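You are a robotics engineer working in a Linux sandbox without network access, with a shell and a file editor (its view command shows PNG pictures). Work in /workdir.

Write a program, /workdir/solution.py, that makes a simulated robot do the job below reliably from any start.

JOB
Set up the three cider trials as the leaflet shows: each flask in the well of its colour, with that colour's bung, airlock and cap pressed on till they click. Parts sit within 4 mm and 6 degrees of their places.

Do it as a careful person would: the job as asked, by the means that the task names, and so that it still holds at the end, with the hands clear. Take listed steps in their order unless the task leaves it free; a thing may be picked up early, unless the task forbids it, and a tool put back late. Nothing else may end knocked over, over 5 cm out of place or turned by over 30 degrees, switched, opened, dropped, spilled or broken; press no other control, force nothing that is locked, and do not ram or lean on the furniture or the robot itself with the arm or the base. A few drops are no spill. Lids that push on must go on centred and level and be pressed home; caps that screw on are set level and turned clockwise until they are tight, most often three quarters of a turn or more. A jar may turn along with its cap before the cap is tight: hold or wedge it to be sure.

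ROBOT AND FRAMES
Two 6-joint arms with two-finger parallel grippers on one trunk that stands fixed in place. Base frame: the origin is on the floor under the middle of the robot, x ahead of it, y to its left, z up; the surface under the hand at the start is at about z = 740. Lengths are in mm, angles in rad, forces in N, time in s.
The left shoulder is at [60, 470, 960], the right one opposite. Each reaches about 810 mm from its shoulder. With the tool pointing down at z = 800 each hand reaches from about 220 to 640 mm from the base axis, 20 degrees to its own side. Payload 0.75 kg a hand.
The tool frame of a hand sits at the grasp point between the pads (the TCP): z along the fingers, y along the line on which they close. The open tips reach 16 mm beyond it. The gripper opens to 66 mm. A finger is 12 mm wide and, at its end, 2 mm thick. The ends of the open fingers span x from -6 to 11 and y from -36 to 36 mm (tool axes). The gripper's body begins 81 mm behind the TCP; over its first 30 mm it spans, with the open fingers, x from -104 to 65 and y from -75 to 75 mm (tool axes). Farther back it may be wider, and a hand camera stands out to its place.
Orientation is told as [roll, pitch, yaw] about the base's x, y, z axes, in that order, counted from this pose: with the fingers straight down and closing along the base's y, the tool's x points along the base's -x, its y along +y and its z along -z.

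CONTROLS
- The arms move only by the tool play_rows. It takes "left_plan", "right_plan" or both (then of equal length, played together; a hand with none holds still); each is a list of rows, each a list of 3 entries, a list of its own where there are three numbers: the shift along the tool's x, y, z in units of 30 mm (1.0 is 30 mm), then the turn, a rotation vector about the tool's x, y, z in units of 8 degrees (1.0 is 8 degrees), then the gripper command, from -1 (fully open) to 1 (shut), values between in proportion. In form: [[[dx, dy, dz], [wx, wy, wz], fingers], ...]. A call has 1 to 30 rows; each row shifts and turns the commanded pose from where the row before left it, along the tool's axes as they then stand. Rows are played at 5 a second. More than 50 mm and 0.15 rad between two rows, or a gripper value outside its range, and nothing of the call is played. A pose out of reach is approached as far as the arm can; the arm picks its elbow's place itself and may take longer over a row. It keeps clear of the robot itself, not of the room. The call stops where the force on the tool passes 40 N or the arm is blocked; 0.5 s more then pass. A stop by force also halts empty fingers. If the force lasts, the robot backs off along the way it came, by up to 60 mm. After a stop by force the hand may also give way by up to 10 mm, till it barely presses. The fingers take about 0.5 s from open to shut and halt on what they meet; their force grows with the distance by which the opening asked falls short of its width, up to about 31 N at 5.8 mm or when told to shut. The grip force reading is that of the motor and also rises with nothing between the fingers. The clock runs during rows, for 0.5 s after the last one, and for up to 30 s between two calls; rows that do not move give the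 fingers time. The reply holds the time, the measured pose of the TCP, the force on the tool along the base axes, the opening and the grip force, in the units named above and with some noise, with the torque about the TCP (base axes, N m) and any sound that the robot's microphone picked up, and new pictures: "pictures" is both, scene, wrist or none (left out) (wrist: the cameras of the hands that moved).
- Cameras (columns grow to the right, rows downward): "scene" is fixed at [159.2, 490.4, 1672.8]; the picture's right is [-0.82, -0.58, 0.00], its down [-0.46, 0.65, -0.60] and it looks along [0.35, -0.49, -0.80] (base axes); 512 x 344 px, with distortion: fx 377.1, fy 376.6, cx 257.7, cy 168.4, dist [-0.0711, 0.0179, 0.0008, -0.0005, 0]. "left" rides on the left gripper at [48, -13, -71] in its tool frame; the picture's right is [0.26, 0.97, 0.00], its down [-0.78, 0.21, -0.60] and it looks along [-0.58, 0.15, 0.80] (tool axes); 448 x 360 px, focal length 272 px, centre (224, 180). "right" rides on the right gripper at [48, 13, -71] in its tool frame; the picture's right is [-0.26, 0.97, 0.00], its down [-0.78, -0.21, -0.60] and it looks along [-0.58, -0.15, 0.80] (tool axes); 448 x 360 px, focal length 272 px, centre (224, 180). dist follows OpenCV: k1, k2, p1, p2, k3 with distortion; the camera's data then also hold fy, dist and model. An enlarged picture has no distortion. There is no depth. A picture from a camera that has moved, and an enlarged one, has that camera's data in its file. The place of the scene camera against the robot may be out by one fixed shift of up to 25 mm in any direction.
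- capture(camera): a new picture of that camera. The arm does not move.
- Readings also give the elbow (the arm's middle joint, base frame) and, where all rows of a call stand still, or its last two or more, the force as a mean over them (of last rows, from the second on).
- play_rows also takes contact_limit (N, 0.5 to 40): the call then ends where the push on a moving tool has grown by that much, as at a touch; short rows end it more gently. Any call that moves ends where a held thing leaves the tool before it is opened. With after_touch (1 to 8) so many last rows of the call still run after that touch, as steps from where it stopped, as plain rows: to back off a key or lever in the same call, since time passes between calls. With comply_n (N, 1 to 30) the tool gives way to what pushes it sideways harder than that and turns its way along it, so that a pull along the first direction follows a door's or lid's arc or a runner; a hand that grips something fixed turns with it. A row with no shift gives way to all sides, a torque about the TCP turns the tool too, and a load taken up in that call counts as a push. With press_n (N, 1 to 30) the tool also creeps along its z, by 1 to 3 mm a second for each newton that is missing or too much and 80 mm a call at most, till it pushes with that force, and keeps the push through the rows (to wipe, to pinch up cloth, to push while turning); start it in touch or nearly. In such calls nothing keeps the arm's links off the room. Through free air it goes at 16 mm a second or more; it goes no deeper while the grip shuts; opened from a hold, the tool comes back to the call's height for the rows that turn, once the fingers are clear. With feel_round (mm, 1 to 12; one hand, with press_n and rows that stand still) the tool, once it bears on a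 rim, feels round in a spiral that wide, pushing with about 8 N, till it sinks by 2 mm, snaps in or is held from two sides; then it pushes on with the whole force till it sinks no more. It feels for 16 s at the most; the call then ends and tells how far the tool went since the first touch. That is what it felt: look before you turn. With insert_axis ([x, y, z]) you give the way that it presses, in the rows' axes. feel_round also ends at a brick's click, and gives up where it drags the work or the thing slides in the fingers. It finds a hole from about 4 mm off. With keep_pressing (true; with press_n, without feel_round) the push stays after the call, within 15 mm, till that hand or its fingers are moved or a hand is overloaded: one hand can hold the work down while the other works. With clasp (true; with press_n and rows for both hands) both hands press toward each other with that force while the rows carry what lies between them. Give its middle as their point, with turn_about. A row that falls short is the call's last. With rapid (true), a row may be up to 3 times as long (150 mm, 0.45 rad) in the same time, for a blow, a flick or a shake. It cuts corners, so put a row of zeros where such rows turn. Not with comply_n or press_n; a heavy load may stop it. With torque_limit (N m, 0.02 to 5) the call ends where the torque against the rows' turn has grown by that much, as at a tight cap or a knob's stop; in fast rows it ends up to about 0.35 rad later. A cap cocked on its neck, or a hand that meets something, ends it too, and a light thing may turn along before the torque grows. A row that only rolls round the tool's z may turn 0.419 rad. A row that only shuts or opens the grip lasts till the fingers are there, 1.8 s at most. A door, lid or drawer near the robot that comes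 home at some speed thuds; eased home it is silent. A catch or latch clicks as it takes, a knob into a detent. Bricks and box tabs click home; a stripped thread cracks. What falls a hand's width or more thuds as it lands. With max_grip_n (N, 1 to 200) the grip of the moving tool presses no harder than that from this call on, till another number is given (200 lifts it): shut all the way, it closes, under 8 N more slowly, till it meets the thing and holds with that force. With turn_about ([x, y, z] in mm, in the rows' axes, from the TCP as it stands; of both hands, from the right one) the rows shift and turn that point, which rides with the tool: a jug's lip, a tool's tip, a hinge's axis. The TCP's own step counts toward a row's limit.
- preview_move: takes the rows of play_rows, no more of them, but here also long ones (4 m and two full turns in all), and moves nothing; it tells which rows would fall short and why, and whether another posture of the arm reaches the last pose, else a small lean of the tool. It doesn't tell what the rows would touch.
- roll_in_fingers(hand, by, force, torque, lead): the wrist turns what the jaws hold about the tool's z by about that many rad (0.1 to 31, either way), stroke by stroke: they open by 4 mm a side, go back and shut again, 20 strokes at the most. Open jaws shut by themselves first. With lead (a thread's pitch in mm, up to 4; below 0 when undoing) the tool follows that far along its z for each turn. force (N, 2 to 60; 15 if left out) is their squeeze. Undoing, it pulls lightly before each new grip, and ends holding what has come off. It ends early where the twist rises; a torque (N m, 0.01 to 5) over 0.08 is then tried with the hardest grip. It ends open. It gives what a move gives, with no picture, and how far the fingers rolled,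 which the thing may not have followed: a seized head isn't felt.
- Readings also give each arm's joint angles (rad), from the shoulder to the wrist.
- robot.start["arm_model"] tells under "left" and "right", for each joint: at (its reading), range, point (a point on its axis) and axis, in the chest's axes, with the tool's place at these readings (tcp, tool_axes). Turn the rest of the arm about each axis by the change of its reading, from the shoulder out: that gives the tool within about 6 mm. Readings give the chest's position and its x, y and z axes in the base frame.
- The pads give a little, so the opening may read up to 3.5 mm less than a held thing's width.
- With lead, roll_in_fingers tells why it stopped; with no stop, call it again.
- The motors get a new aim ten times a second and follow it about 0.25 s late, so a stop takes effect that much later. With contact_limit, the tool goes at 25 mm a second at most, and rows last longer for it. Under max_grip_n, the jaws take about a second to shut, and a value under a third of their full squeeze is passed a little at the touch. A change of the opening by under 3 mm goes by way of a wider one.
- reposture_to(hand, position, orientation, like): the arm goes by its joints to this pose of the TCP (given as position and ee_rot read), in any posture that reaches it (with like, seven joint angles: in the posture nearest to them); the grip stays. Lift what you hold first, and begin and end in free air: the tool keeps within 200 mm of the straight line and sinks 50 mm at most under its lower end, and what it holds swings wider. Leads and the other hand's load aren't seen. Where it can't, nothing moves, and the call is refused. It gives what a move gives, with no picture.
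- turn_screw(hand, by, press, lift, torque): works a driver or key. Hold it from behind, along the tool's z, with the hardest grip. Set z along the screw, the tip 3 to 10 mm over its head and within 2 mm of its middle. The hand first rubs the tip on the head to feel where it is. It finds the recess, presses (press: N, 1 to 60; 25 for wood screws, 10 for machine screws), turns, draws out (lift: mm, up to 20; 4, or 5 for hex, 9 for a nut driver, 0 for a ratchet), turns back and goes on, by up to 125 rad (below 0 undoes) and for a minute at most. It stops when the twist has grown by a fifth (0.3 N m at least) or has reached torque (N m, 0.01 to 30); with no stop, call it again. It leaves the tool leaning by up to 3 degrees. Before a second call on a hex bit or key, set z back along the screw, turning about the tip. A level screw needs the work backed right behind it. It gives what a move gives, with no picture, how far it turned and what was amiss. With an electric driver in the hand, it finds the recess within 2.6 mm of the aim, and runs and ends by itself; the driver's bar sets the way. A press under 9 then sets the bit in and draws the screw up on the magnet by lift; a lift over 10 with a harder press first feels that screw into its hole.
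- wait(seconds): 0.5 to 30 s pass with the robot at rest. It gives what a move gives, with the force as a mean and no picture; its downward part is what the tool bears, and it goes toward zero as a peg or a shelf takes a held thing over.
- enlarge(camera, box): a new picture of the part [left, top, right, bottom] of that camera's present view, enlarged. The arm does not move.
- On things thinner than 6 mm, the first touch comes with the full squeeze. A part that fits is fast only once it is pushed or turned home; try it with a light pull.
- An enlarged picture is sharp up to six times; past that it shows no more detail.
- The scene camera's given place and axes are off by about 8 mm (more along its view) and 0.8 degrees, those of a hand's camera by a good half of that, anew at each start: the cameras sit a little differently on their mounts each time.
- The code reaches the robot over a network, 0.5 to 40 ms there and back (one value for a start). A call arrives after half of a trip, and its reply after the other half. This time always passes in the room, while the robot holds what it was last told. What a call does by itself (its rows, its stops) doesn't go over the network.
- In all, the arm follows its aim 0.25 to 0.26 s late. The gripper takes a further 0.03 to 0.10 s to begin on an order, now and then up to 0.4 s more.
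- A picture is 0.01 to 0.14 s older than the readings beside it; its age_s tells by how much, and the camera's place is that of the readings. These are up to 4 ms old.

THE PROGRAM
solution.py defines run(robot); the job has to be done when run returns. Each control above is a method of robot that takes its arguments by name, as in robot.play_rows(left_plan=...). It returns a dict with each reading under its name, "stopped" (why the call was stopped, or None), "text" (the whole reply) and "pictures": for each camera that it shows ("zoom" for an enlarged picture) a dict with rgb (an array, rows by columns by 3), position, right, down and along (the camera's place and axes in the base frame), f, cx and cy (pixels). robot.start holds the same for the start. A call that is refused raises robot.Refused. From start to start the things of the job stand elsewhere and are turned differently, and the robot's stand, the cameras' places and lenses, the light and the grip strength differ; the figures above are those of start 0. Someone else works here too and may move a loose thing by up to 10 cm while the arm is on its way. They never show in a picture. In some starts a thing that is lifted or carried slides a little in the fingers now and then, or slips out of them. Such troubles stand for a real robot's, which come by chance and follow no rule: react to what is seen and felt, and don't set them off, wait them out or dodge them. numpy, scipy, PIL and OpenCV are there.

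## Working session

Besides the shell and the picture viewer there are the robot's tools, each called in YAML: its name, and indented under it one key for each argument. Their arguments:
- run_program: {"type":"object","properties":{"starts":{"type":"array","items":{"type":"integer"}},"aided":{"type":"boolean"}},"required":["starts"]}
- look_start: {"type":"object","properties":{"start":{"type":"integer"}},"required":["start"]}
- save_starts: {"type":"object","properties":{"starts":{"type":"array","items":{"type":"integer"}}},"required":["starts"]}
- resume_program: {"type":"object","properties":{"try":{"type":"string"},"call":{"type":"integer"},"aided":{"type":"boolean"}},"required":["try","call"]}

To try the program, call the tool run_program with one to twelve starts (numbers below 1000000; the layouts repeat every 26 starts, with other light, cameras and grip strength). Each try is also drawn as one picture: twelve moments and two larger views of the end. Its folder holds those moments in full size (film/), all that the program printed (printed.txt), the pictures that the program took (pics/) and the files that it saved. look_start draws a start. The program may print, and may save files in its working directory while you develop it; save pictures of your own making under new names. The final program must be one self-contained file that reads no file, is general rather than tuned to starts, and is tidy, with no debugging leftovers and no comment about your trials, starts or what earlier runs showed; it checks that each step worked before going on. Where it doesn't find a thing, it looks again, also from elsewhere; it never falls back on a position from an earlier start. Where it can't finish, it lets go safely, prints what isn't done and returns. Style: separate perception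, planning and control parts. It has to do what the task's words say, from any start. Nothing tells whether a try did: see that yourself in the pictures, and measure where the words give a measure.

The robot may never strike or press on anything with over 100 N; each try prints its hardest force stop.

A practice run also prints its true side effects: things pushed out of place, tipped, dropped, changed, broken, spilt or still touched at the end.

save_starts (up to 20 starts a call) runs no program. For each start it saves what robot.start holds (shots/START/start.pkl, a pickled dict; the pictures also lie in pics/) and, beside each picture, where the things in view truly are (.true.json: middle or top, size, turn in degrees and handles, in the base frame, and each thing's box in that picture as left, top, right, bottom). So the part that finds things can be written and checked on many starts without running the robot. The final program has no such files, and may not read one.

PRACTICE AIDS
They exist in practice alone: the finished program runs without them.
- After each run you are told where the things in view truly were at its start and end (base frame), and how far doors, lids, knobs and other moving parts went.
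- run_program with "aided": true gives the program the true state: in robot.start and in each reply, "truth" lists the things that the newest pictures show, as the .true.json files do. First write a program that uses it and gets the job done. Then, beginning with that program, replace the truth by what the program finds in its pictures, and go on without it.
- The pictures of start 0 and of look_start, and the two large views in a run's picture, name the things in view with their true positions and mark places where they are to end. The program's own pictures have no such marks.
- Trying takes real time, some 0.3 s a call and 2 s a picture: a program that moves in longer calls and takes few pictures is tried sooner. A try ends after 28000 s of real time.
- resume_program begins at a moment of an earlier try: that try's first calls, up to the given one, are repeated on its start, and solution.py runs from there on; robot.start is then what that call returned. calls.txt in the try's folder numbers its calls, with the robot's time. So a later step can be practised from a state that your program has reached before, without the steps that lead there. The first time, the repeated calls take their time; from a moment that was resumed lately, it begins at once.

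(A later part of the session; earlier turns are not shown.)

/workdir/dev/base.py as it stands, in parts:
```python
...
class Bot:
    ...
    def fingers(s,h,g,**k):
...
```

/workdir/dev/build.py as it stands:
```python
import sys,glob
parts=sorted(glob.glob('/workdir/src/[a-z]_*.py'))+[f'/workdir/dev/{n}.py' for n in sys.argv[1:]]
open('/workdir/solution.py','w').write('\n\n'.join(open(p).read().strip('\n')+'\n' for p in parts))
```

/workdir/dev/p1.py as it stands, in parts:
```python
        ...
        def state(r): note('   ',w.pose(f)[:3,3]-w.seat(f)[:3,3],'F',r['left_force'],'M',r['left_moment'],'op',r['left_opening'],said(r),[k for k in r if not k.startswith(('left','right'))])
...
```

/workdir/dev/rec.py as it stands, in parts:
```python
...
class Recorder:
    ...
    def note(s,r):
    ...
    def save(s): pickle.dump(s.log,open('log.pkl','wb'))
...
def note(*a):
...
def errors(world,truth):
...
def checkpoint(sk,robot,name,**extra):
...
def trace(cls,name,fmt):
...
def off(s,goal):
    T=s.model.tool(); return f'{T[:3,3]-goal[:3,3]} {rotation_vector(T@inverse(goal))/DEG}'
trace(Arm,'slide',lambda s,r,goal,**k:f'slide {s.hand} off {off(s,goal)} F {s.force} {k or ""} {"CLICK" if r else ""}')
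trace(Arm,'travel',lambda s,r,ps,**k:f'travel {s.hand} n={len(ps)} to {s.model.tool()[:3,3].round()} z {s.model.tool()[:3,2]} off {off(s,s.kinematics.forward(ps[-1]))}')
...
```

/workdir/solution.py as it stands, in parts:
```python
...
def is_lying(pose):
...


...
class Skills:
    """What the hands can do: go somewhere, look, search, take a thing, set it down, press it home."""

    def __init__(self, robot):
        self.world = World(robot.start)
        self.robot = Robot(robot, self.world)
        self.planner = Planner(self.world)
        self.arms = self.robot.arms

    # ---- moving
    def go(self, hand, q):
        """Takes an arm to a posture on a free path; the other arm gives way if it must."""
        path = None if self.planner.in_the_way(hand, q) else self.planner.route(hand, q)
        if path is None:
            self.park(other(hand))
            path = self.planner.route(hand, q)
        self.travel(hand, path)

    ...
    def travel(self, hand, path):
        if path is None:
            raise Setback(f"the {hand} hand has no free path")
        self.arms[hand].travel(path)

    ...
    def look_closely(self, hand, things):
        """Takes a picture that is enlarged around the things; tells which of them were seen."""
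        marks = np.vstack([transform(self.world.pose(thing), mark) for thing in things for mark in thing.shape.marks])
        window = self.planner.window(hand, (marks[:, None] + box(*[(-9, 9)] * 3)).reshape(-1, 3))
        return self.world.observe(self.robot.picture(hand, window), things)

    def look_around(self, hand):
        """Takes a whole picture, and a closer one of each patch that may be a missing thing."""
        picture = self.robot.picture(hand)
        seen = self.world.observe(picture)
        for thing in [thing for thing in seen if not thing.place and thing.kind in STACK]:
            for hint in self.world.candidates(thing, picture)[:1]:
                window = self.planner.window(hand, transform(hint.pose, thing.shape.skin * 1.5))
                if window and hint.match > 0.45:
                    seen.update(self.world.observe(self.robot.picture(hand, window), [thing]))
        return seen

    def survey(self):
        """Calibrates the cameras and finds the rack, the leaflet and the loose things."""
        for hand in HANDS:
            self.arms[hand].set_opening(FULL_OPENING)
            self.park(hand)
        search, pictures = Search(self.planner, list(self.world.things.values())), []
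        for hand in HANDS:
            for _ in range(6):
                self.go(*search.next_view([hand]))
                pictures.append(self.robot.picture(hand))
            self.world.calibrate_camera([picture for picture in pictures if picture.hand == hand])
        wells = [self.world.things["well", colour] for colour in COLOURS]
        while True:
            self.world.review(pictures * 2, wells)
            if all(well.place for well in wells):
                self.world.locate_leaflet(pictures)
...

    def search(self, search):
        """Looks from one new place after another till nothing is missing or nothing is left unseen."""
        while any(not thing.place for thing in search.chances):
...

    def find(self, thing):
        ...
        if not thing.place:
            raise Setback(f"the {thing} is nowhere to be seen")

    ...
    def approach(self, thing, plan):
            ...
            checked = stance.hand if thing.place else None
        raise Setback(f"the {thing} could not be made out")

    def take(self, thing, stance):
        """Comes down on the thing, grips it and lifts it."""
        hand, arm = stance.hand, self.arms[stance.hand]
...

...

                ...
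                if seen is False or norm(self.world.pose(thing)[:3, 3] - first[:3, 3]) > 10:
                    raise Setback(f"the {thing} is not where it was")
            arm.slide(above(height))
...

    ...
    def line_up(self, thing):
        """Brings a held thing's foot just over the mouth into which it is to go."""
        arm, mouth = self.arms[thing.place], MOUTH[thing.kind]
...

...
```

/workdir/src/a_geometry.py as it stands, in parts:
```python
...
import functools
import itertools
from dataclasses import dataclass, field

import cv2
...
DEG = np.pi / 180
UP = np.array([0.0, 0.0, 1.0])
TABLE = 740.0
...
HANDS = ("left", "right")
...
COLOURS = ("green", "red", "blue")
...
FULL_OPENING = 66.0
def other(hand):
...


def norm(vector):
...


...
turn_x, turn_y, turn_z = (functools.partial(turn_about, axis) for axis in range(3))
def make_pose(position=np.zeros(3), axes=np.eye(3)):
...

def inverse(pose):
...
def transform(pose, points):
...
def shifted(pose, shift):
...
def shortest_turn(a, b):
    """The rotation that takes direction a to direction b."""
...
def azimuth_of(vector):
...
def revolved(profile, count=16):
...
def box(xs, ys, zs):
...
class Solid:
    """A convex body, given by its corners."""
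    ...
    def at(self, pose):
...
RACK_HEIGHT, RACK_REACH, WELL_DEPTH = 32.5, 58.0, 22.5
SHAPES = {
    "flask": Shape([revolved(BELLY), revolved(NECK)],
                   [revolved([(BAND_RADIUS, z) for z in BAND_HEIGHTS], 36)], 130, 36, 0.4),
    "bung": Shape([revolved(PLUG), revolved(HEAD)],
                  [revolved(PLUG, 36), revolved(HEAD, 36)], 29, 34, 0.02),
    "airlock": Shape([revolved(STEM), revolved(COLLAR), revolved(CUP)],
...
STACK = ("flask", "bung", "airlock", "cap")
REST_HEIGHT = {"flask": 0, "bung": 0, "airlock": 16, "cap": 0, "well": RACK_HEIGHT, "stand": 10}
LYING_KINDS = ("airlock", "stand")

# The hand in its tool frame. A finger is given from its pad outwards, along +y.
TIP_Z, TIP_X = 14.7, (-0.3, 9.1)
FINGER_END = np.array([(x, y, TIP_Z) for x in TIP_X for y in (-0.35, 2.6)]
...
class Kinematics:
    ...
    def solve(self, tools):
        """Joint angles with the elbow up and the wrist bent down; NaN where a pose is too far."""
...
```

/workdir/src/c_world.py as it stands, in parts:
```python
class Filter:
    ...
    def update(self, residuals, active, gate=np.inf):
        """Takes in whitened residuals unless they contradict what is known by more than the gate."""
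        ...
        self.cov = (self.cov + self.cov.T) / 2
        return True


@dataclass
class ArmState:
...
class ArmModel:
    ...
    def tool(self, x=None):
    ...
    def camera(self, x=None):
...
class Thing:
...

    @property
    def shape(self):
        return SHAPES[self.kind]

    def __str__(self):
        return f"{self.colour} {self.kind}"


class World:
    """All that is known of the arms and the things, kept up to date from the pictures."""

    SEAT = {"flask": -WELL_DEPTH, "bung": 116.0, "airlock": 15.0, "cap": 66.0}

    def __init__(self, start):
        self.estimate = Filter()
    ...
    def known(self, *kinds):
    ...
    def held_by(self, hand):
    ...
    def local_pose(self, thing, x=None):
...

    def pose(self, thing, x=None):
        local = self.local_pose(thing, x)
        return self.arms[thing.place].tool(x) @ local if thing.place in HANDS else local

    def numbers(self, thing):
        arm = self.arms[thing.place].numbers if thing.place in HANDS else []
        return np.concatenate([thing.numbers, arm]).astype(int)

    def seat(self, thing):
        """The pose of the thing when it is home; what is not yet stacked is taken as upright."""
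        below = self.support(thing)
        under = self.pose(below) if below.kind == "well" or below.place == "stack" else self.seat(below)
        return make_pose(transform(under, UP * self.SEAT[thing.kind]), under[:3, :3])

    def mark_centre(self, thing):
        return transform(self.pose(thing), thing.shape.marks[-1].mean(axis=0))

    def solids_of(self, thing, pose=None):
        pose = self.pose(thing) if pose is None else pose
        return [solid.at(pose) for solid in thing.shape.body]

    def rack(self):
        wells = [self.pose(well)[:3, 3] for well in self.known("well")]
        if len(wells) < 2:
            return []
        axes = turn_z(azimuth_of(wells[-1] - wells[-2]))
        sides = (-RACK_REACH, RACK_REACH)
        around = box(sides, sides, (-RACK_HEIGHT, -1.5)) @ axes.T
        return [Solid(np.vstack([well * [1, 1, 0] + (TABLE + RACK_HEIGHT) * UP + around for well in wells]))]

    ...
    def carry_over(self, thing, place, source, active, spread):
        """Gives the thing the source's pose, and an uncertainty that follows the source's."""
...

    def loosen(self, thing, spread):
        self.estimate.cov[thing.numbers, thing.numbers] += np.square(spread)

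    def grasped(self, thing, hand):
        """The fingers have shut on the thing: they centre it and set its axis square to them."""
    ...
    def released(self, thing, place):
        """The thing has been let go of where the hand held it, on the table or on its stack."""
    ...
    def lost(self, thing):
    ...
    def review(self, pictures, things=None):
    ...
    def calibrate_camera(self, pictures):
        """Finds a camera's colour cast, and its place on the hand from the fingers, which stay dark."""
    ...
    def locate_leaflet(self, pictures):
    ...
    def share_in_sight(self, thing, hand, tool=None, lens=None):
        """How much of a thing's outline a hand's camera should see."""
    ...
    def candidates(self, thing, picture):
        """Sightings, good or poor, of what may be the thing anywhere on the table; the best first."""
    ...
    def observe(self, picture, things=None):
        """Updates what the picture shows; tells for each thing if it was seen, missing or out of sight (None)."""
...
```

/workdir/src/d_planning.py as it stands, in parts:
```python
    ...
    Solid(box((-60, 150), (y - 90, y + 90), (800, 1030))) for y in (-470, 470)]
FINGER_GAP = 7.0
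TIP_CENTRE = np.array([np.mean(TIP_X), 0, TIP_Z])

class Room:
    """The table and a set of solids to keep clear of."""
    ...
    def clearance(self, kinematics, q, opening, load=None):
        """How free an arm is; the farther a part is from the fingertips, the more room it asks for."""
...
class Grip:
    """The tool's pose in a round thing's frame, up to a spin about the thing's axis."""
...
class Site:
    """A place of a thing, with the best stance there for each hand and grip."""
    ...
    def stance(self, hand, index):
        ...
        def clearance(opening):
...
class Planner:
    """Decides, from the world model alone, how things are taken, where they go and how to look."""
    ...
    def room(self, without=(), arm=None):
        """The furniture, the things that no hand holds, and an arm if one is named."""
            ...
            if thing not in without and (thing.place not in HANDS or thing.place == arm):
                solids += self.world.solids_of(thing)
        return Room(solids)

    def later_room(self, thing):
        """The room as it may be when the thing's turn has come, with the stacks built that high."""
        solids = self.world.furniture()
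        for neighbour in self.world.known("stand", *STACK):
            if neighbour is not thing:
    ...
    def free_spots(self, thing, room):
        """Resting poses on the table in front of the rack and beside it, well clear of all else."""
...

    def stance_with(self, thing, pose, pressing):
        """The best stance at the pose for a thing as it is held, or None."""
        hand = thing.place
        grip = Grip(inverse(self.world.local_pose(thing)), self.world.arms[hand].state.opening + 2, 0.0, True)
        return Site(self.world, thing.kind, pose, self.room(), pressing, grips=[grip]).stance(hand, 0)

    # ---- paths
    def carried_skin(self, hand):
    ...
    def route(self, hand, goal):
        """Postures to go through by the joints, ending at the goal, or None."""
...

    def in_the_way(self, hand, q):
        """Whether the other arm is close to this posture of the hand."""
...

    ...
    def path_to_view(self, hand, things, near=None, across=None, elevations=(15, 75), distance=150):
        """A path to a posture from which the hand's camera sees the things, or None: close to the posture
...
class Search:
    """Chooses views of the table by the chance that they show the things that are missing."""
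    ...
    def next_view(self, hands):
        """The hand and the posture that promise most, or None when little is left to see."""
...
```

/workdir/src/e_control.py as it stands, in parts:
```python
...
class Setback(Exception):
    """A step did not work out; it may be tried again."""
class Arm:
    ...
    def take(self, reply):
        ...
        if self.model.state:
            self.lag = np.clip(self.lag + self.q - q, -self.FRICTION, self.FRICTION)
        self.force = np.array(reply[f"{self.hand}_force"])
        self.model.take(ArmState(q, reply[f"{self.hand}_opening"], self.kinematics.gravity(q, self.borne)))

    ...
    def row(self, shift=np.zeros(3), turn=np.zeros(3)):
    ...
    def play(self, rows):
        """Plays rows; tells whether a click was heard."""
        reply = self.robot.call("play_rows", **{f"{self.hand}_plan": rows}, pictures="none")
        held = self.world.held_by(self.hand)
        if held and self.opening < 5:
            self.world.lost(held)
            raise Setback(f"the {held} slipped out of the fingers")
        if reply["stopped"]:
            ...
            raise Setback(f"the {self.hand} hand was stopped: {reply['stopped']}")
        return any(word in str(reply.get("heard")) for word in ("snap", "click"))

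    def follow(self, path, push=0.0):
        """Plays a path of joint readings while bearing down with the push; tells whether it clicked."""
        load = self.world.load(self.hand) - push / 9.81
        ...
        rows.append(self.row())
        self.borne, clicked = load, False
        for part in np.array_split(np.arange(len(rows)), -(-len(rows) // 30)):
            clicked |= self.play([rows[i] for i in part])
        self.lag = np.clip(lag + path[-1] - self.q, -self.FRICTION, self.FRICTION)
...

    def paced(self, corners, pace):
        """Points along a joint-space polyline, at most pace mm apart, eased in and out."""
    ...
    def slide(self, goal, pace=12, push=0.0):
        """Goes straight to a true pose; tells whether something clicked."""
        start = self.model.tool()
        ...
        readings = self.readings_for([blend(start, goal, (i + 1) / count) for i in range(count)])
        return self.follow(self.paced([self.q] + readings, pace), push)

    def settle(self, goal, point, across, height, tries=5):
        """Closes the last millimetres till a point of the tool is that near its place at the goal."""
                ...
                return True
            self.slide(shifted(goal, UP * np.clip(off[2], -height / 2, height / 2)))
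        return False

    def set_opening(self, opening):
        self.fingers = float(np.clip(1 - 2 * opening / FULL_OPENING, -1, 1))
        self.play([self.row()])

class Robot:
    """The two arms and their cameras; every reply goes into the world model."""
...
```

View /workdir/runs/012_start14/film.png

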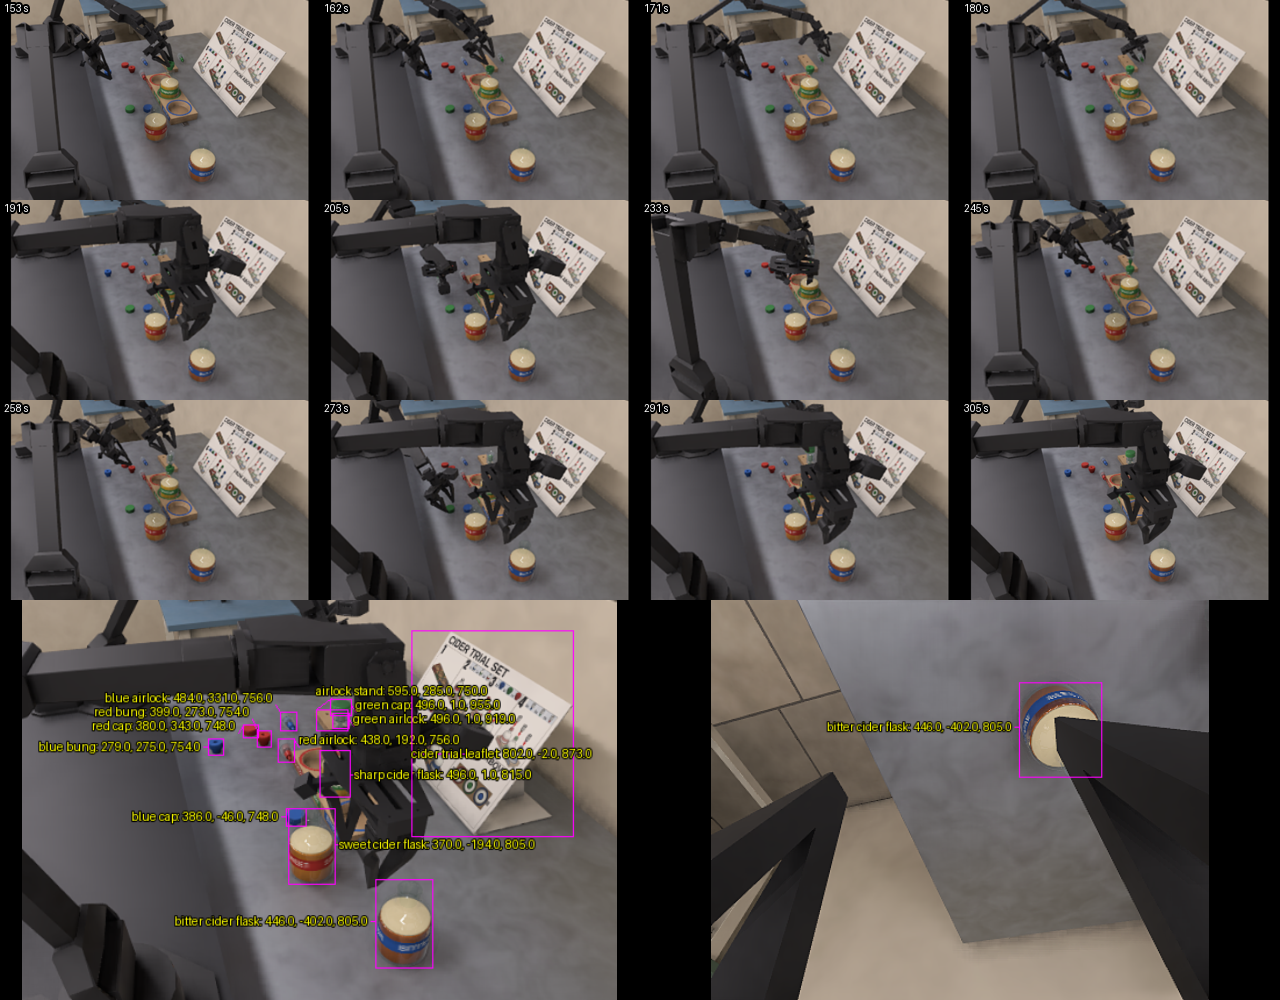

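```bash
cd /workdir && python - <<'EOF'
p='src/c_world.py'; s=open(p).read()
s=s.replace('''    SEAT = {"flask": -WELL_DEPTH, "bung": 116.0, "airlock": 15.0, "cap": 66.0}

''','')
s=s.replace('''    def pose(self, thing, x=None):
        local = self.local_pose(thing, x)
        return self.arms[thing.place].tool(x) @ local if thing.place in HANDS else local

    def numbers(self, thing):
        arm = self.arms[thing.place].numbers if thing.place in HANDS else []
        return np.concatenate([thing.numbers, arm]).astype(int)

    def seat(self, thing):
        """The pose of the thing when it is home; what is not yet stacked is taken as upright."""
        below = self.support(thing)
        under = self.pose(below) if below.kind == "well" or below.place == "stack" else self.seat(below)
        return make_pose(transform(under, UP * self.SEAT[thing.kind]), under[:3, :3])
''','''    def pose(self, thing, x=None):
        if thing.is_fast:
            return self.seat(thing, x)
        local = self.local_pose(thing, x)
        return self.arms[thing.place].tool(x) @ local if thing.place in HANDS else local

    def numbers(self, thing):
        """The filter's numbers on which the thing's pose depends."""
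        if thing.is_fast:
            return self.numbers(self.support(thing))
        return np.union1d(thing.numbers, self.arms[thing.place].numbers) if thing.place in HANDS else thing.numbers

    def seat(self, thing, x=None):
        """The pose of the thing when it is home, on its support or where that is to be."""
        below = self.support(thing)
        under = self.pose(below, x) if below.kind == "well" or below.place == "stack" else self.seat(below, x)
        return make_pose(transform(under, UP * SEAT_HEIGHT[thing.kind]), under[:3, :3])

    def off_seat(self, thing):
        return self.pose(thing)[:3, 3] - self.seat(thing)[:3, 3]
''')
s=s.replace('''    def __str__(self):
        return f"{self.colour} {self.kind}"
''','''    @property
    def is_fast(self):
        return self.clicked and self.place == "stack"

    def __str__(self):
        return f"{self.colour} {self.kind}"
''')
s=s.replace('''    def loosen(self, thing, spread):
        self.estimate.cov[thing.numbers, thing.numbers] += np.square(spread)
''','''    def loosen(self, thing, changes):
        """Allows for independent changes of a thing's pose, one in each row."""
        self.estimate.cov[np.ix_(thing.numbers, thing.numbers)] += changes.T @ changes

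    def may_have_slid(self, thing, shift, turn):
        """A held thing can slide along the pads and swing about the line between them."""
        swing = turn * np.append(np.cross([0, 1, 0], self.local_pose(thing)[:3, 3]), [0, 1])
        self.loosen(thing, np.vstack([np.diag([shift, 0, shift, 0, 0]), swing]))

    def may_have_shifted(self, colour):
        """A flask has some play in its well."""
        self.loosen(self.things["flask", colour], np.diag([1.0, 1.0, 0, 0.1 * DEG, 0.1 * DEG]))
''')
s=s.replace('''        pose = self.pose(thing)
        spin = make_pose(axes=turn_z(np.arctan2(-pose[2, 0], pose[2, 1]) if is_lying(pose) else 0.0))
        self.carry_over(thing, place, lambda x: self.pose(thing, x) @ spin, self.numbers(thing),
                        [2, 2, 3, 3 * DEG, 3 * DEG])
        if place == "table" or thing.kind == "flask":
            height = TABLE + REST_HEIGHT[thing.kind] if place == "table" else self.seat(thing)[2, 3]
            tipping = [2] if is_lying(pose) else [0, 1]
            self.estimate.update(lambda x: np.append(self.pose(thing, x)[2, tipping] / (0.3 * DEG),
                                                     (self.pose(thing, x)[2, 3] - height) / 0.6), thing.numbers)
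''','''        pose = self.pose(thing)
        spin = make_pose(axes=turn_z(np.arctan2(-pose[2, 0], pose[2, 1]) if is_lying(pose) else 0.0))
        self.carry_over(thing, place, lambda x: self.pose(thing, x) @ spin, self.numbers(thing),
                        [2, 2, 3, 3 * DEG, 3 * DEG])
        thing.trust = 2
        if not thing.is_fast:
            height = TABLE + REST_HEIGHT[thing.kind] if place == "table" else self.seat(thing)[2, 3]
            tipping = [2] if is_lying(pose) else [0, 1]
            self.estimate.update(lambda x: np.append(self.pose(thing, x)[2, tipping] / (0.2 * DEG),
                                                     (self.pose(thing, x)[2, 3] - height) / 0.6), thing.numbers)
''')
open(p,'w').write(s)

p='src/a_geometry.py'; s=open(p).read()
s=s.replace('''LYING_KINDS = ("airlock", "stand")
''','''LYING_KINDS = ("airlock", "stand")
SEAT_HEIGHT = {"flask": -WELL_DEPTH, "bung": 116.5, "airlock": 14.5, "cap": 66.0}
SEAT_DEPTH = {"flask": WELL_DEPTH, "bung": 13.5, "airlock": 14.5, "cap": 10.0}
''')
open(p,'w').write(s)

p='src/d_planning.py'; s=open(p).read()
s=s.replace('''                solids += self.world.solids_of(thing)
        return Room(solids)

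    def later_room''','''                solids += self.world.solids_of(thing)
        for flask in (self.world.things["flask", colour] for colour in COLOURS):
            if not flask.place and flask.last_seen is not None:
                solids.append(STRAY_FLASK.at(make_pose(flask.last_seen)))
        return Room(solids)

    def later_room''')
s=s.replace('''FINGER_GAP = 7.0
''','''STRAY_FLASK = Solid(revolved([(140, 0), (140, SHAPES["flask"].height)]))
FINGER_GAP = 7.0
''')
s=s.replace('''    def stance_with(self, thing, pose, pressing):
        """The best stance at the pose for a thing as it is held, or None."""
        hand = thing.place
        grip = Grip(inverse(self.world.local_pose(thing)), self.world.arms[hand].state.opening + 2, 0.0, True)
        return Site(self.world, thing.kind, pose, self.room(), pressing, grips=[grip]).stance(hand, 0)
''','''    def stance_with(self, thing, pose, pressing=False):
        """The best stance at the pose for a thing as it is held, or None."""
        hand = thing.place
        grip = Grip(inverse(self.world.local_pose(thing)), self.world.arms[hand].state.opening + 2, 0.0, True)
        site = Site(self.world, thing.kind, pose, self.room(), pressing, range(0, 360, 5), [grip])
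        return site.stance(hand, 0)

    def put_away(self, thing):
        """A stance in which a held thing can be left on the table, near to where it is; or None."""
        here = self.world.pose(thing)[:3, 3]
        spots = sorted(self.free_spots(thing, self.room()), key=lambda spot: norm(spot[0][:3, 3] - here) + 200 * spot[1])
        return next(filter(None, (self.stance_with(thing, pose) for pose, _ in spots)), None)
''')
open(p,'w').write(s)

p='src/e_control.py'; s=open(p).read()
s=s.replace('''        """Plays rows; tells whether a click was heard."""
''','''        """Plays rows, and notes what became of a held thing."""
''')
s=s.replace('''        held = self.world.held_by(self.hand)
        if held and self.opening < 5:''','''        held = self.world.held_by(self.hand)
        if held and held.kind != "flask" and re.search("snap|click", str(reply.get("heard"))):
            held.clicked = norm(self.world.off_seat(held)) < SEAT_DEPTH[held.kind] + 5
        if held and self.opening < 5:''')
s=s.replace('''        return any(word in str(reply.get("heard")) for word in ("snap", "click"))
''','')
s=s.replace('''while bearing down with the push; tells whether it clicked."""''','''while bearing down with the push."""''')
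s=s.replace('''        self.borne, clicked = load, False
''','''        self.borne = load
''').replace("clicked |= self.play(","self.play(").replace('''self.FRICTION)
        return clicked
''','''self.FRICTION)
''').replace("; tells whether something clicked.",".").replace("return self.follow(self.paced([self.q]","self.follow(self.paced([self.q]")
s=s.replace('''                return True
            self.slide(shifted(goal, UP * np.clip(off[2], -height / 2, height / 2)))
        return False
''','''                return
            self.slide(shifted(goal, UP * np.clip(off[2], -height / 2, height / 2)))

    def rise(self, height):
        self.slide(shifted(self.model.tool(), UP * height))
''')
open(p,'w').write(s)
p='src/a_geometry.py'; s=open(p).read()
s=s.replace("import itertools\n","import itertools\nimport re\n"); open(p,'w').write(s)
EOF
cat > src/f_skills.py <<'EOF'
class Skills:
    """What the hands can do: go somewhere, look, search, take a thing, set it down, press it home."""

    PUSHES = (3, 6, 9, 12, 15, 18, 22)

    def __init__(self, robot):
        self.world = World(robot.start)
        self.robot = Robot(robot, self.world)
        self.planner = Planner(self.world)
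        self.arms = self.robot.arms

    # ---- moving

    def go(self, hand, q):
        """Takes an arm to a posture on a free path; the other arm gives way if it must."""
        path = None if self.planner.in_the_way(hand, q) else self.planner.route(hand, q)
        if path is None:
            self.park(other(hand))
            path = self.planner.route(hand, q)
        self.travel(hand, path)

    def park(self, hand):
        parking = self.planner.parking(hand)
        if np.abs(self.arms[hand].q - parking).max() > 0.15:
            self.travel(hand, self.planner.route(hand, parking))

    def travel(self, hand, path):
        if path is None:
            raise Setback(f"the {hand} hand has no free path")
        self.arms[hand].travel(path)

    # ---- looking

    def look_closely(self, hand, things, margin=9):
        """Takes a picture that is enlarged around the things; tells which of them were seen."""
        marks = np.vstack([transform(self.world.pose(thing), mark) for thing in things for mark in thing.shape.marks])
        window = self.planner.window(hand, (marks[:, None] + box(*[(-margin, margin)] * 3)).reshape(-1, 3))
        return self.world.observe(self.robot.picture(hand, window), things)

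    def look_around(self, hand):
        """Takes a whole picture, and a closer one of each patch that may be a missing thing."""
        picture = self.robot.picture(hand)
        seen = self.world.observe(picture)
        for thing in [thing for thing in seen if not thing.place and thing.kind in STACK]:
            for hint in self.world.candidates(thing, picture)[:1]:
                window = self.planner.window(hand, transform(hint.pose, thing.shape.skin * 1.5))
                if window and hint.match > 0.45:
                    seen.update(self.world.observe(self.robot.picture(hand, window), [thing]))
        return seen

    def survey(self):
        """Calibrates the cameras and finds the rack, the leaflet and the loose things."""
        for hand in HANDS:
            self.arms[hand].set_opening(FULL_OPENING)
            self.park(hand)
        search, pictures = Search(self.planner, list(self.world.things.values())), []
        for hand in HANDS:
            for _ in range(6):
                self.go(*search.next_view([hand]))
                pictures.append(self.robot.picture(hand))
            self.world.calibrate_camera([picture for picture in pictures if picture.hand == hand])
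        wells = [self.world.things["well", colour] for colour in COLOURS]
        self.world.review(pictures * 2, wells)
        self.world.locate_leaflet(pictures)
        while not (self.world.leaflet and all(well.place for well in wells)) and (view := search.next_view(HANDS)):
            self.go(*view)
            pictures.append(self.robot.picture(view[0]))
            self.world.observe(pictures[-1], wells)
            self.world.locate_leaflet(pictures)
        for well in self.world.known("well"):
            well.place = "stack"
        self.world.review(pictures)
        self.search(search)

    def search(self, search):
        """Looks from one new place after another till nothing is missing or nothing is left unseen."""
        while any(not thing.place for thing in search.chances) and (view := search.next_view(HANDS)):
            self.go(*view)
            self.look_around(view[0])

    def find(self, thing):
        """Searches for the thing if it is missing, and for any flask that could be knocked over."""
        missing = [t for t in self.world.things.values()
                   if not t.place and (t is thing or t.kind == "flask" and t.last_seen is not None)]
        if missing:
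            self.search(Search(self.planner, missing))
        if not thing.place:
            raise Setback(f"the {thing} is nowhere to be seen")

    # ---- taking

    def approach(self, thing, plan):
        """Looks at the thing with the hand that is to take it, and plans anew from what it sees."""
        checked_by = None
        for _ in range(6):
            self.find(thing)
            transfer = plan(thing)
            if not transfer or transfer.take.hand == checked_by:
                return transfer
            hand, q = transfer.take.hand, transfer.take.q
            if self.planner.in_the_way(hand, q):
                self.park(other(hand))
            view = dict(elevations=(25, 50), distance=230) if thing.kind == "flask" else dict(elevations=(45, 85))
            path = self.planner.path_to_view(hand, [thing], q, **view)
            if path:
                self.travel(hand, path)
                seen = self.look_around(hand)[thing]
                if thing.place and not (self.look_closely(hand, [thing])[thing] or seen):
                    self.world.lost(thing)
            checked_by = hand if thing.place else None
        raise Setback(f"the {thing} could not be made out")

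    def take(self, thing, stance):
        """Comes down on the thing, grips it and lifts it."""
        hand, arm = stance.hand, self.arms[stance.hand]
        first = self.world.pose(thing)

        def above(height):
            return shifted(self.world.pose(thing) @ inverse(first) @ stance.tool, UP * height)

        arm.set_opening(stance.opening)
        self.go(hand, arm.kinematics.solve(above(40)))
        for height in (12, 0):
            if self.world.share_in_sight(thing, hand) > 0.3:
                seen = self.world.observe(self.robot.picture(hand), [thing])[thing]
                if seen is False or norm(self.world.pose(thing)[:3, 3] - first[:3, 3]) > 10:
                    raise Setback(f"the {thing} is not where it was")
            arm.slide(above(height))
        arm.settle(above(0), TIP_CENTRE, across=1.8, height=1.5)
        arm.set_opening(0)
        width = arm.opening
        if not -5 < width - stance.grip.width < 2.5:
            arm.set_opening(stance.opening)
            raise Setback(f"the fingers shut to {width:.0f} mm and not on the {thing}")
        self.world.grasped(thing, hand)
        arm.rise(45)

    # ---- bringing

    def tool_for(self, thing, pose, height=0.0):
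        """The tool's pose that puts a held thing's foot and axis that high over the pose, with the least turn."""
        now = self.world.pose(thing)
        goal = make_pose(pose[:3, 3] + UP * height, shortest_turn(now[:3, 2], pose[:3, 2]) @ now[:3, :3])
        return goal @ inverse(self.world.local_pose(thing))

    def over_seat(self, thing, height):
        return self.tool_for(thing, self.world.seat(thing), height)

    def carry(self, thing, stance, height):
        """Brings a held thing to that height over the stance, and sees how it lies in the fingers."""
        hand = stance.hand
        self.go(hand, self.arms[hand].kinematics.solve(shifted(stance.tool, UP * height)))
        self.world.may_have_slid(thing, 2, 3 * DEG)
        if self.world.share_in_sight(thing, hand) > 0.3:
            self.sight_held(hand, [thing])

    def sight_held(self, hand, things):
        """Looks at a held thing, the first one given, and more widely if it has slid."""
        if self.look_closely(hand, things)[things[0]] is False:
            self.world.may_have_slid(things[0], 6, 10 * DEG)
            self.look_closely(hand, things, margin=25)

    def landmarks(self, thing):
        """A held thing, and the part of its stack that shows best where it is to go."""
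        support = self.world.support(thing)
        return [thing, self.world.support(support) if support.kind == "airlock" else support]

    def watch(self, thing):
        """Looks at a held thing and its stack from two sides with the other hand's camera."""
        watcher, pair, across = other(thing.place), self.landmarks(thing), None
        for _ in range(2):
            path = self.planner.path_to_view(watcher, pair, across=across, elevations=(10, 40), distance=250)
            if path is None:
                break
            self.travel(watcher, path)
            self.look_around(watcher)
            self.sight_held(watcher, pair)
            eye = self.arms[watcher].model.camera()[:3, 3]
            across = turn_z(azimuth_of(self.world.mark_centre(thing) - eye))[:, 0]

    def glance(self, thing):
        """One more look by the other hand's camera from where it is."""
        watcher = other(thing.place)
        if self.world.share_in_sight(thing, watcher) > 0.3:
            self.sight_held(watcher, self.landmarks(thing))

    def line_up(self, thing):
        """Brings a held thing's foot just over the mouth into which it is to go."""
        arm, depth = self.arms[thing.place], SEAT_DEPTH[thing.kind]
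        arm.slide(self.over_seat(thing, depth + 16))
        self.watch(thing)
        arm.slide(self.over_seat(thing, depth + 9))
        self.world.may_have_slid(thing, 0.5, 0.5 * DEG)
        self.glance(thing)
        arm.settle(self.over_seat(thing, depth + 5), self.world.local_pose(thing)[:3, 3],
                   across=1.2 if thing.kind == "flask" else 0.7, height=2.5)

    def lower(self, thing):
        """Lowers a lined-up thing without force; tells whether it went in."""
        arm, depth = self.arms[thing.place], SEAT_DEPTH[thing.kind]
        for height in np.linspace(depth - 4, 0, 3):
            for _ in range(2):
                if not thing.clicked and self.world.off_seat(thing)[2] > height + 2.5:
                    arm.slide(self.over_seat(thing, height), pace=6)
            if self.world.off_seat(thing)[2] > max(height + 2.5, depth - 4):
                return False
        return True

    def press(self, thing):
        """Bears down on a thing in its seat, harder and harder till it clicks; a flask is only set down."""
        arm = self.arms[thing.place]
        for push in (5,) if thing.kind == "flask" else self.PUSHES:
            if not thing.clicked:
                arm.slide(self.over_seat(thing, min(self.world.off_seat(thing)[2], 2) - 0.5), push=push)
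        if thing.kind == "flask":
            self.world.may_have_slid(thing, 2, DEG)
            self.glance(thing)
            return self.world.off_seat(thing)[2] < 4
        arm.slide(arm.model.tool())
        return thing.clicked

    def put_home(self, thing, stance):
        """Puts a held thing into its seat and lets go of it there."""
        depth = SEAT_DEPTH[thing.kind]
        self.carry(thing, stance, depth + 30)
        for _ in range(3):
            self.line_up(thing)
            home = self.lower(thing) and self.press(thing) or thing.clicked
            if thing.kind != "flask":
                self.world.may_have_shifted(thing.colour)
            if home:
                return self.let_go(thing, stance, "stack")
            self.arms[stance.hand].rise(depth + 16 - self.world.off_seat(thing)[2])
            self.world.may_have_slid(thing, 2, 3 * DEG)
        raise Setback(f"the {thing} does not go home")

    def set_down(self, thing, stance):
        """Leaves a held thing on the table."""
        arm = self.arms[stance.hand]
        self.carry(thing, stance, 40)
        for height in (12, 3):
            arm.slide(self.tool_for(thing, stance.pose, height))
        arm.slide(self.tool_for(thing, stance.pose, -1), push=1 + 9.81 * thing.shape.mass)
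        self.let_go(thing, stance, "table")

    def let_go(self, thing, stance, place):
        arm = self.arms[stance.hand]
        self.world.released(thing, place)
        arm.set_opening(stance.opening)
        arm.rise(45)
        arm.set_opening(FULL_OPENING)
EOF
cat > src/g_job.py <<'EOF'
# ======================================================================================
# The job
# ======================================================================================

class Job:
    """The leaflet's steps: all flasks, then all bungs, all airlocks and all caps."""

    TRIES = 7

    def __init__(self, robot):
        self.skills = Skills(robot)
        self.world, self.planner = self.skills.world, self.skills.planner
        self.steps = [self.world.things[kind, colour] for kind in STACK for colour in COLOURS]
        self.reasons = {}

    def do(self):
        self.persist(self.skills.survey)
        for part in self.steps[len(COLOURS):]:
            if part.place and self.world.things["well", part.colour].place:
                self.persist(self.bring_forward, part)
        for thing in self.steps:
            if self.world.support(thing).place == "stack":
                self.persist(self.install, thing)

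    def persist(self, action, *things):
        """Repeats an action till it goes through; in the end the hands are empty."""
        for _ in range(self.TRIES):
            try:
                return action(*things)
            except Setback as setback:
                self.reasons.update(dict.fromkeys(things, str(setback)))
                self.back_off()
        self.empty_hands()

    def back_off(self):
        """Lifts a hand that is close to anything."""
        for hand, arm in self.skills.arms.items():
            with contextlib.suppress(Setback):
                if not self.planner.is_clear(hand):
                    arm.rise(45)
                if not self.world.held_by(hand):
                    arm.set_opening(FULL_OPENING)

    def empty_hands(self):
        for hand in HANDS:
            for _ in range(3):
                with contextlib.suppress(Setback):
                    if (thing := self.world.held_by(hand)) and (stance := self.planner.put_away(thing)):
                        self.skills.set_down(thing, stance)

    def bring_forward(self, part):
        """Moves a part that the stacks would stand in the way of."""
        self.empty_hands()
        if transfer := self.skills.approach(part, self.planner.early_transfer):
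            self.skills.take(part, transfer.take)
            self.skills.set_down(part, transfer.bring)

    def install(self, thing):
        """Takes a thing to its seat, by way of the table if it needs another hand or grip."""
        self.empty_hands()
        for _ in range(3):
            transfer = self.skills.approach(thing, self.planner.next_transfer)
            if not transfer:
                break
            self.skills.take(thing, transfer.take)
            if transfer.final:
                return self.skills.put_home(thing, transfer.bring)
            self.skills.set_down(thing, transfer.bring)
        raise Setback(f"no hand can bring the {thing} to its place")

    def finish(self):
        """Takes the hands away and tells what is not done."""
        self.empty_hands()
        for hand in HANDS * 2:
            with contextlib.suppress(Setback):
                self.skills.park(hand)
        undone = [thing for thing in self.steps if thing.place != "stack"]
        for thing in undone:
            print(f"Not done: the {thing} is not in place; {self.reasons.get(thing, 'what it goes on is not there')}.")
        if not undone:
            print("The three trials are set up.")


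def run(robot):
    job = Job(robot)
    try:
        job.do()
    finally:
        job.finish()
EOF
python - <<'EOF'
p='/workdir/src/d_planning.py'; s=open(p).read()
s=s.replace('''    def in_the_way(self''','''    def is_clear(self, hand):
        arm = self.world.arms[hand]
        q = arm.kinematics.solve(arm.tool())
        return self.room().clearance(arm.kinematics, q, arm.state.opening, self.carried_skin(hand)) > 16

    def in_the_way(self''')
open(p,'w').write(s)
EOF
cat > dev/full.py <<'EOF'
import traceback
def wrap(cls,name,before=None,after=None):
    f=getattr(cls,name)
    def g(s,*a,**k):
        if before: before(s,*a,**k)
        try: r=f(s,*a,**k)
        except Setback as e:
            if not getattr(e,'noted',0): note(f'[{len(REC.log)-1}] SETBACK in {name}:',e); e.noted=1; STAT.append(f'{len(REC.log)-1}:{e}')
            raise
        if after: after(s,r,*a,**k)
        return r
    setattr(cls,name,g)
STAT=[]
def _inst(s,t):
    note(f'=== install {t} t={time.time()-T0:.0f}s'); checkpoint(s.skills,REC,f'{len(REC.log)-1}_{t.colour}_{t.kind}')
wrap(Job,'install',_inst); wrap(Job,'bring_forward'); wrap(Skills,'set_down',lambda s,t,st:(note(f'set_down {t} at {st.pose[:3,3].round()}'),STAT.append(f'relay {t.colour[0]}{t.kind[0]}')))
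wrap(Skills,'survey',None,lambda s,r:(note('survey',sum(n in('capture','enlarge') for n,_,_ in REC.log),f'{time.time()-T0:.0f}s',errors(s.world,REC.truth),s.world.leaflet is not None),checkpoint(s,REC,'survey')))
wrap(Skills,'take',lambda s,t,st:note(f'take {t} {st.hand} cost {st.cost:.2f} open {st.opening:.0f} at {st.pose[:3,3].round()} z {st.tool[:3,2]}'))
wrap(Skills,'put_home',lambda s,t,st:note(f'put_home {t} cost {st.cost:.2f} open {st.opening:.0f} z {st.tool[:3,2]}'))
wrap(Skills,'lower',None,lambda s,r,t:(note(f'lower {t} {r} {s.world.off_seat(t)} clicked {t.clicked}'),r or STAT.append(f'{len(REC.log)-1}:blocked {t}')))
wrap(Skills,'press',None,lambda s,r,t:(note(f'press {t} {r} {s.world.off_seat(t)}'),r or STAT.append(f'{len(REC.log)-1}:noclick {t}')))
trace(Robot,'call',lambda s,r,c,**k:'') if 0 else None
_call=Robot.call
def _c(s,c,**k):
    r=_call(s,c,**k)
    if r.get('heard') or r.get('stopped'): note(f'[{len(REC.log)-1}] heard {r.get("heard")} stopped {r.get("stopped")}')
    return r
Robot.call=_c
_run=run
def run(robot):
    global REC,T0
    REC=robot=Recorder(robot); T0=time.time()
    try: _run(robot)
    except Exception: note(traceback.format_exc()); STAT.append('CRASH'); raise
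    finally:
        note(f'END {time.time()-T0:.0f}s cpu {time.process_time():.0f}s',len(robot.log),'calls;',' | '.join(STAT)); robot.save()
EOF
sed -i 's/ {k or ""} {"CLICK" if r else ""}/ {k or ""}/' dev/rec.py
python dev/build.py rec full; python -c "import ast;ast.parse(open('solution.py').read())"
```

```text
(no output)
```

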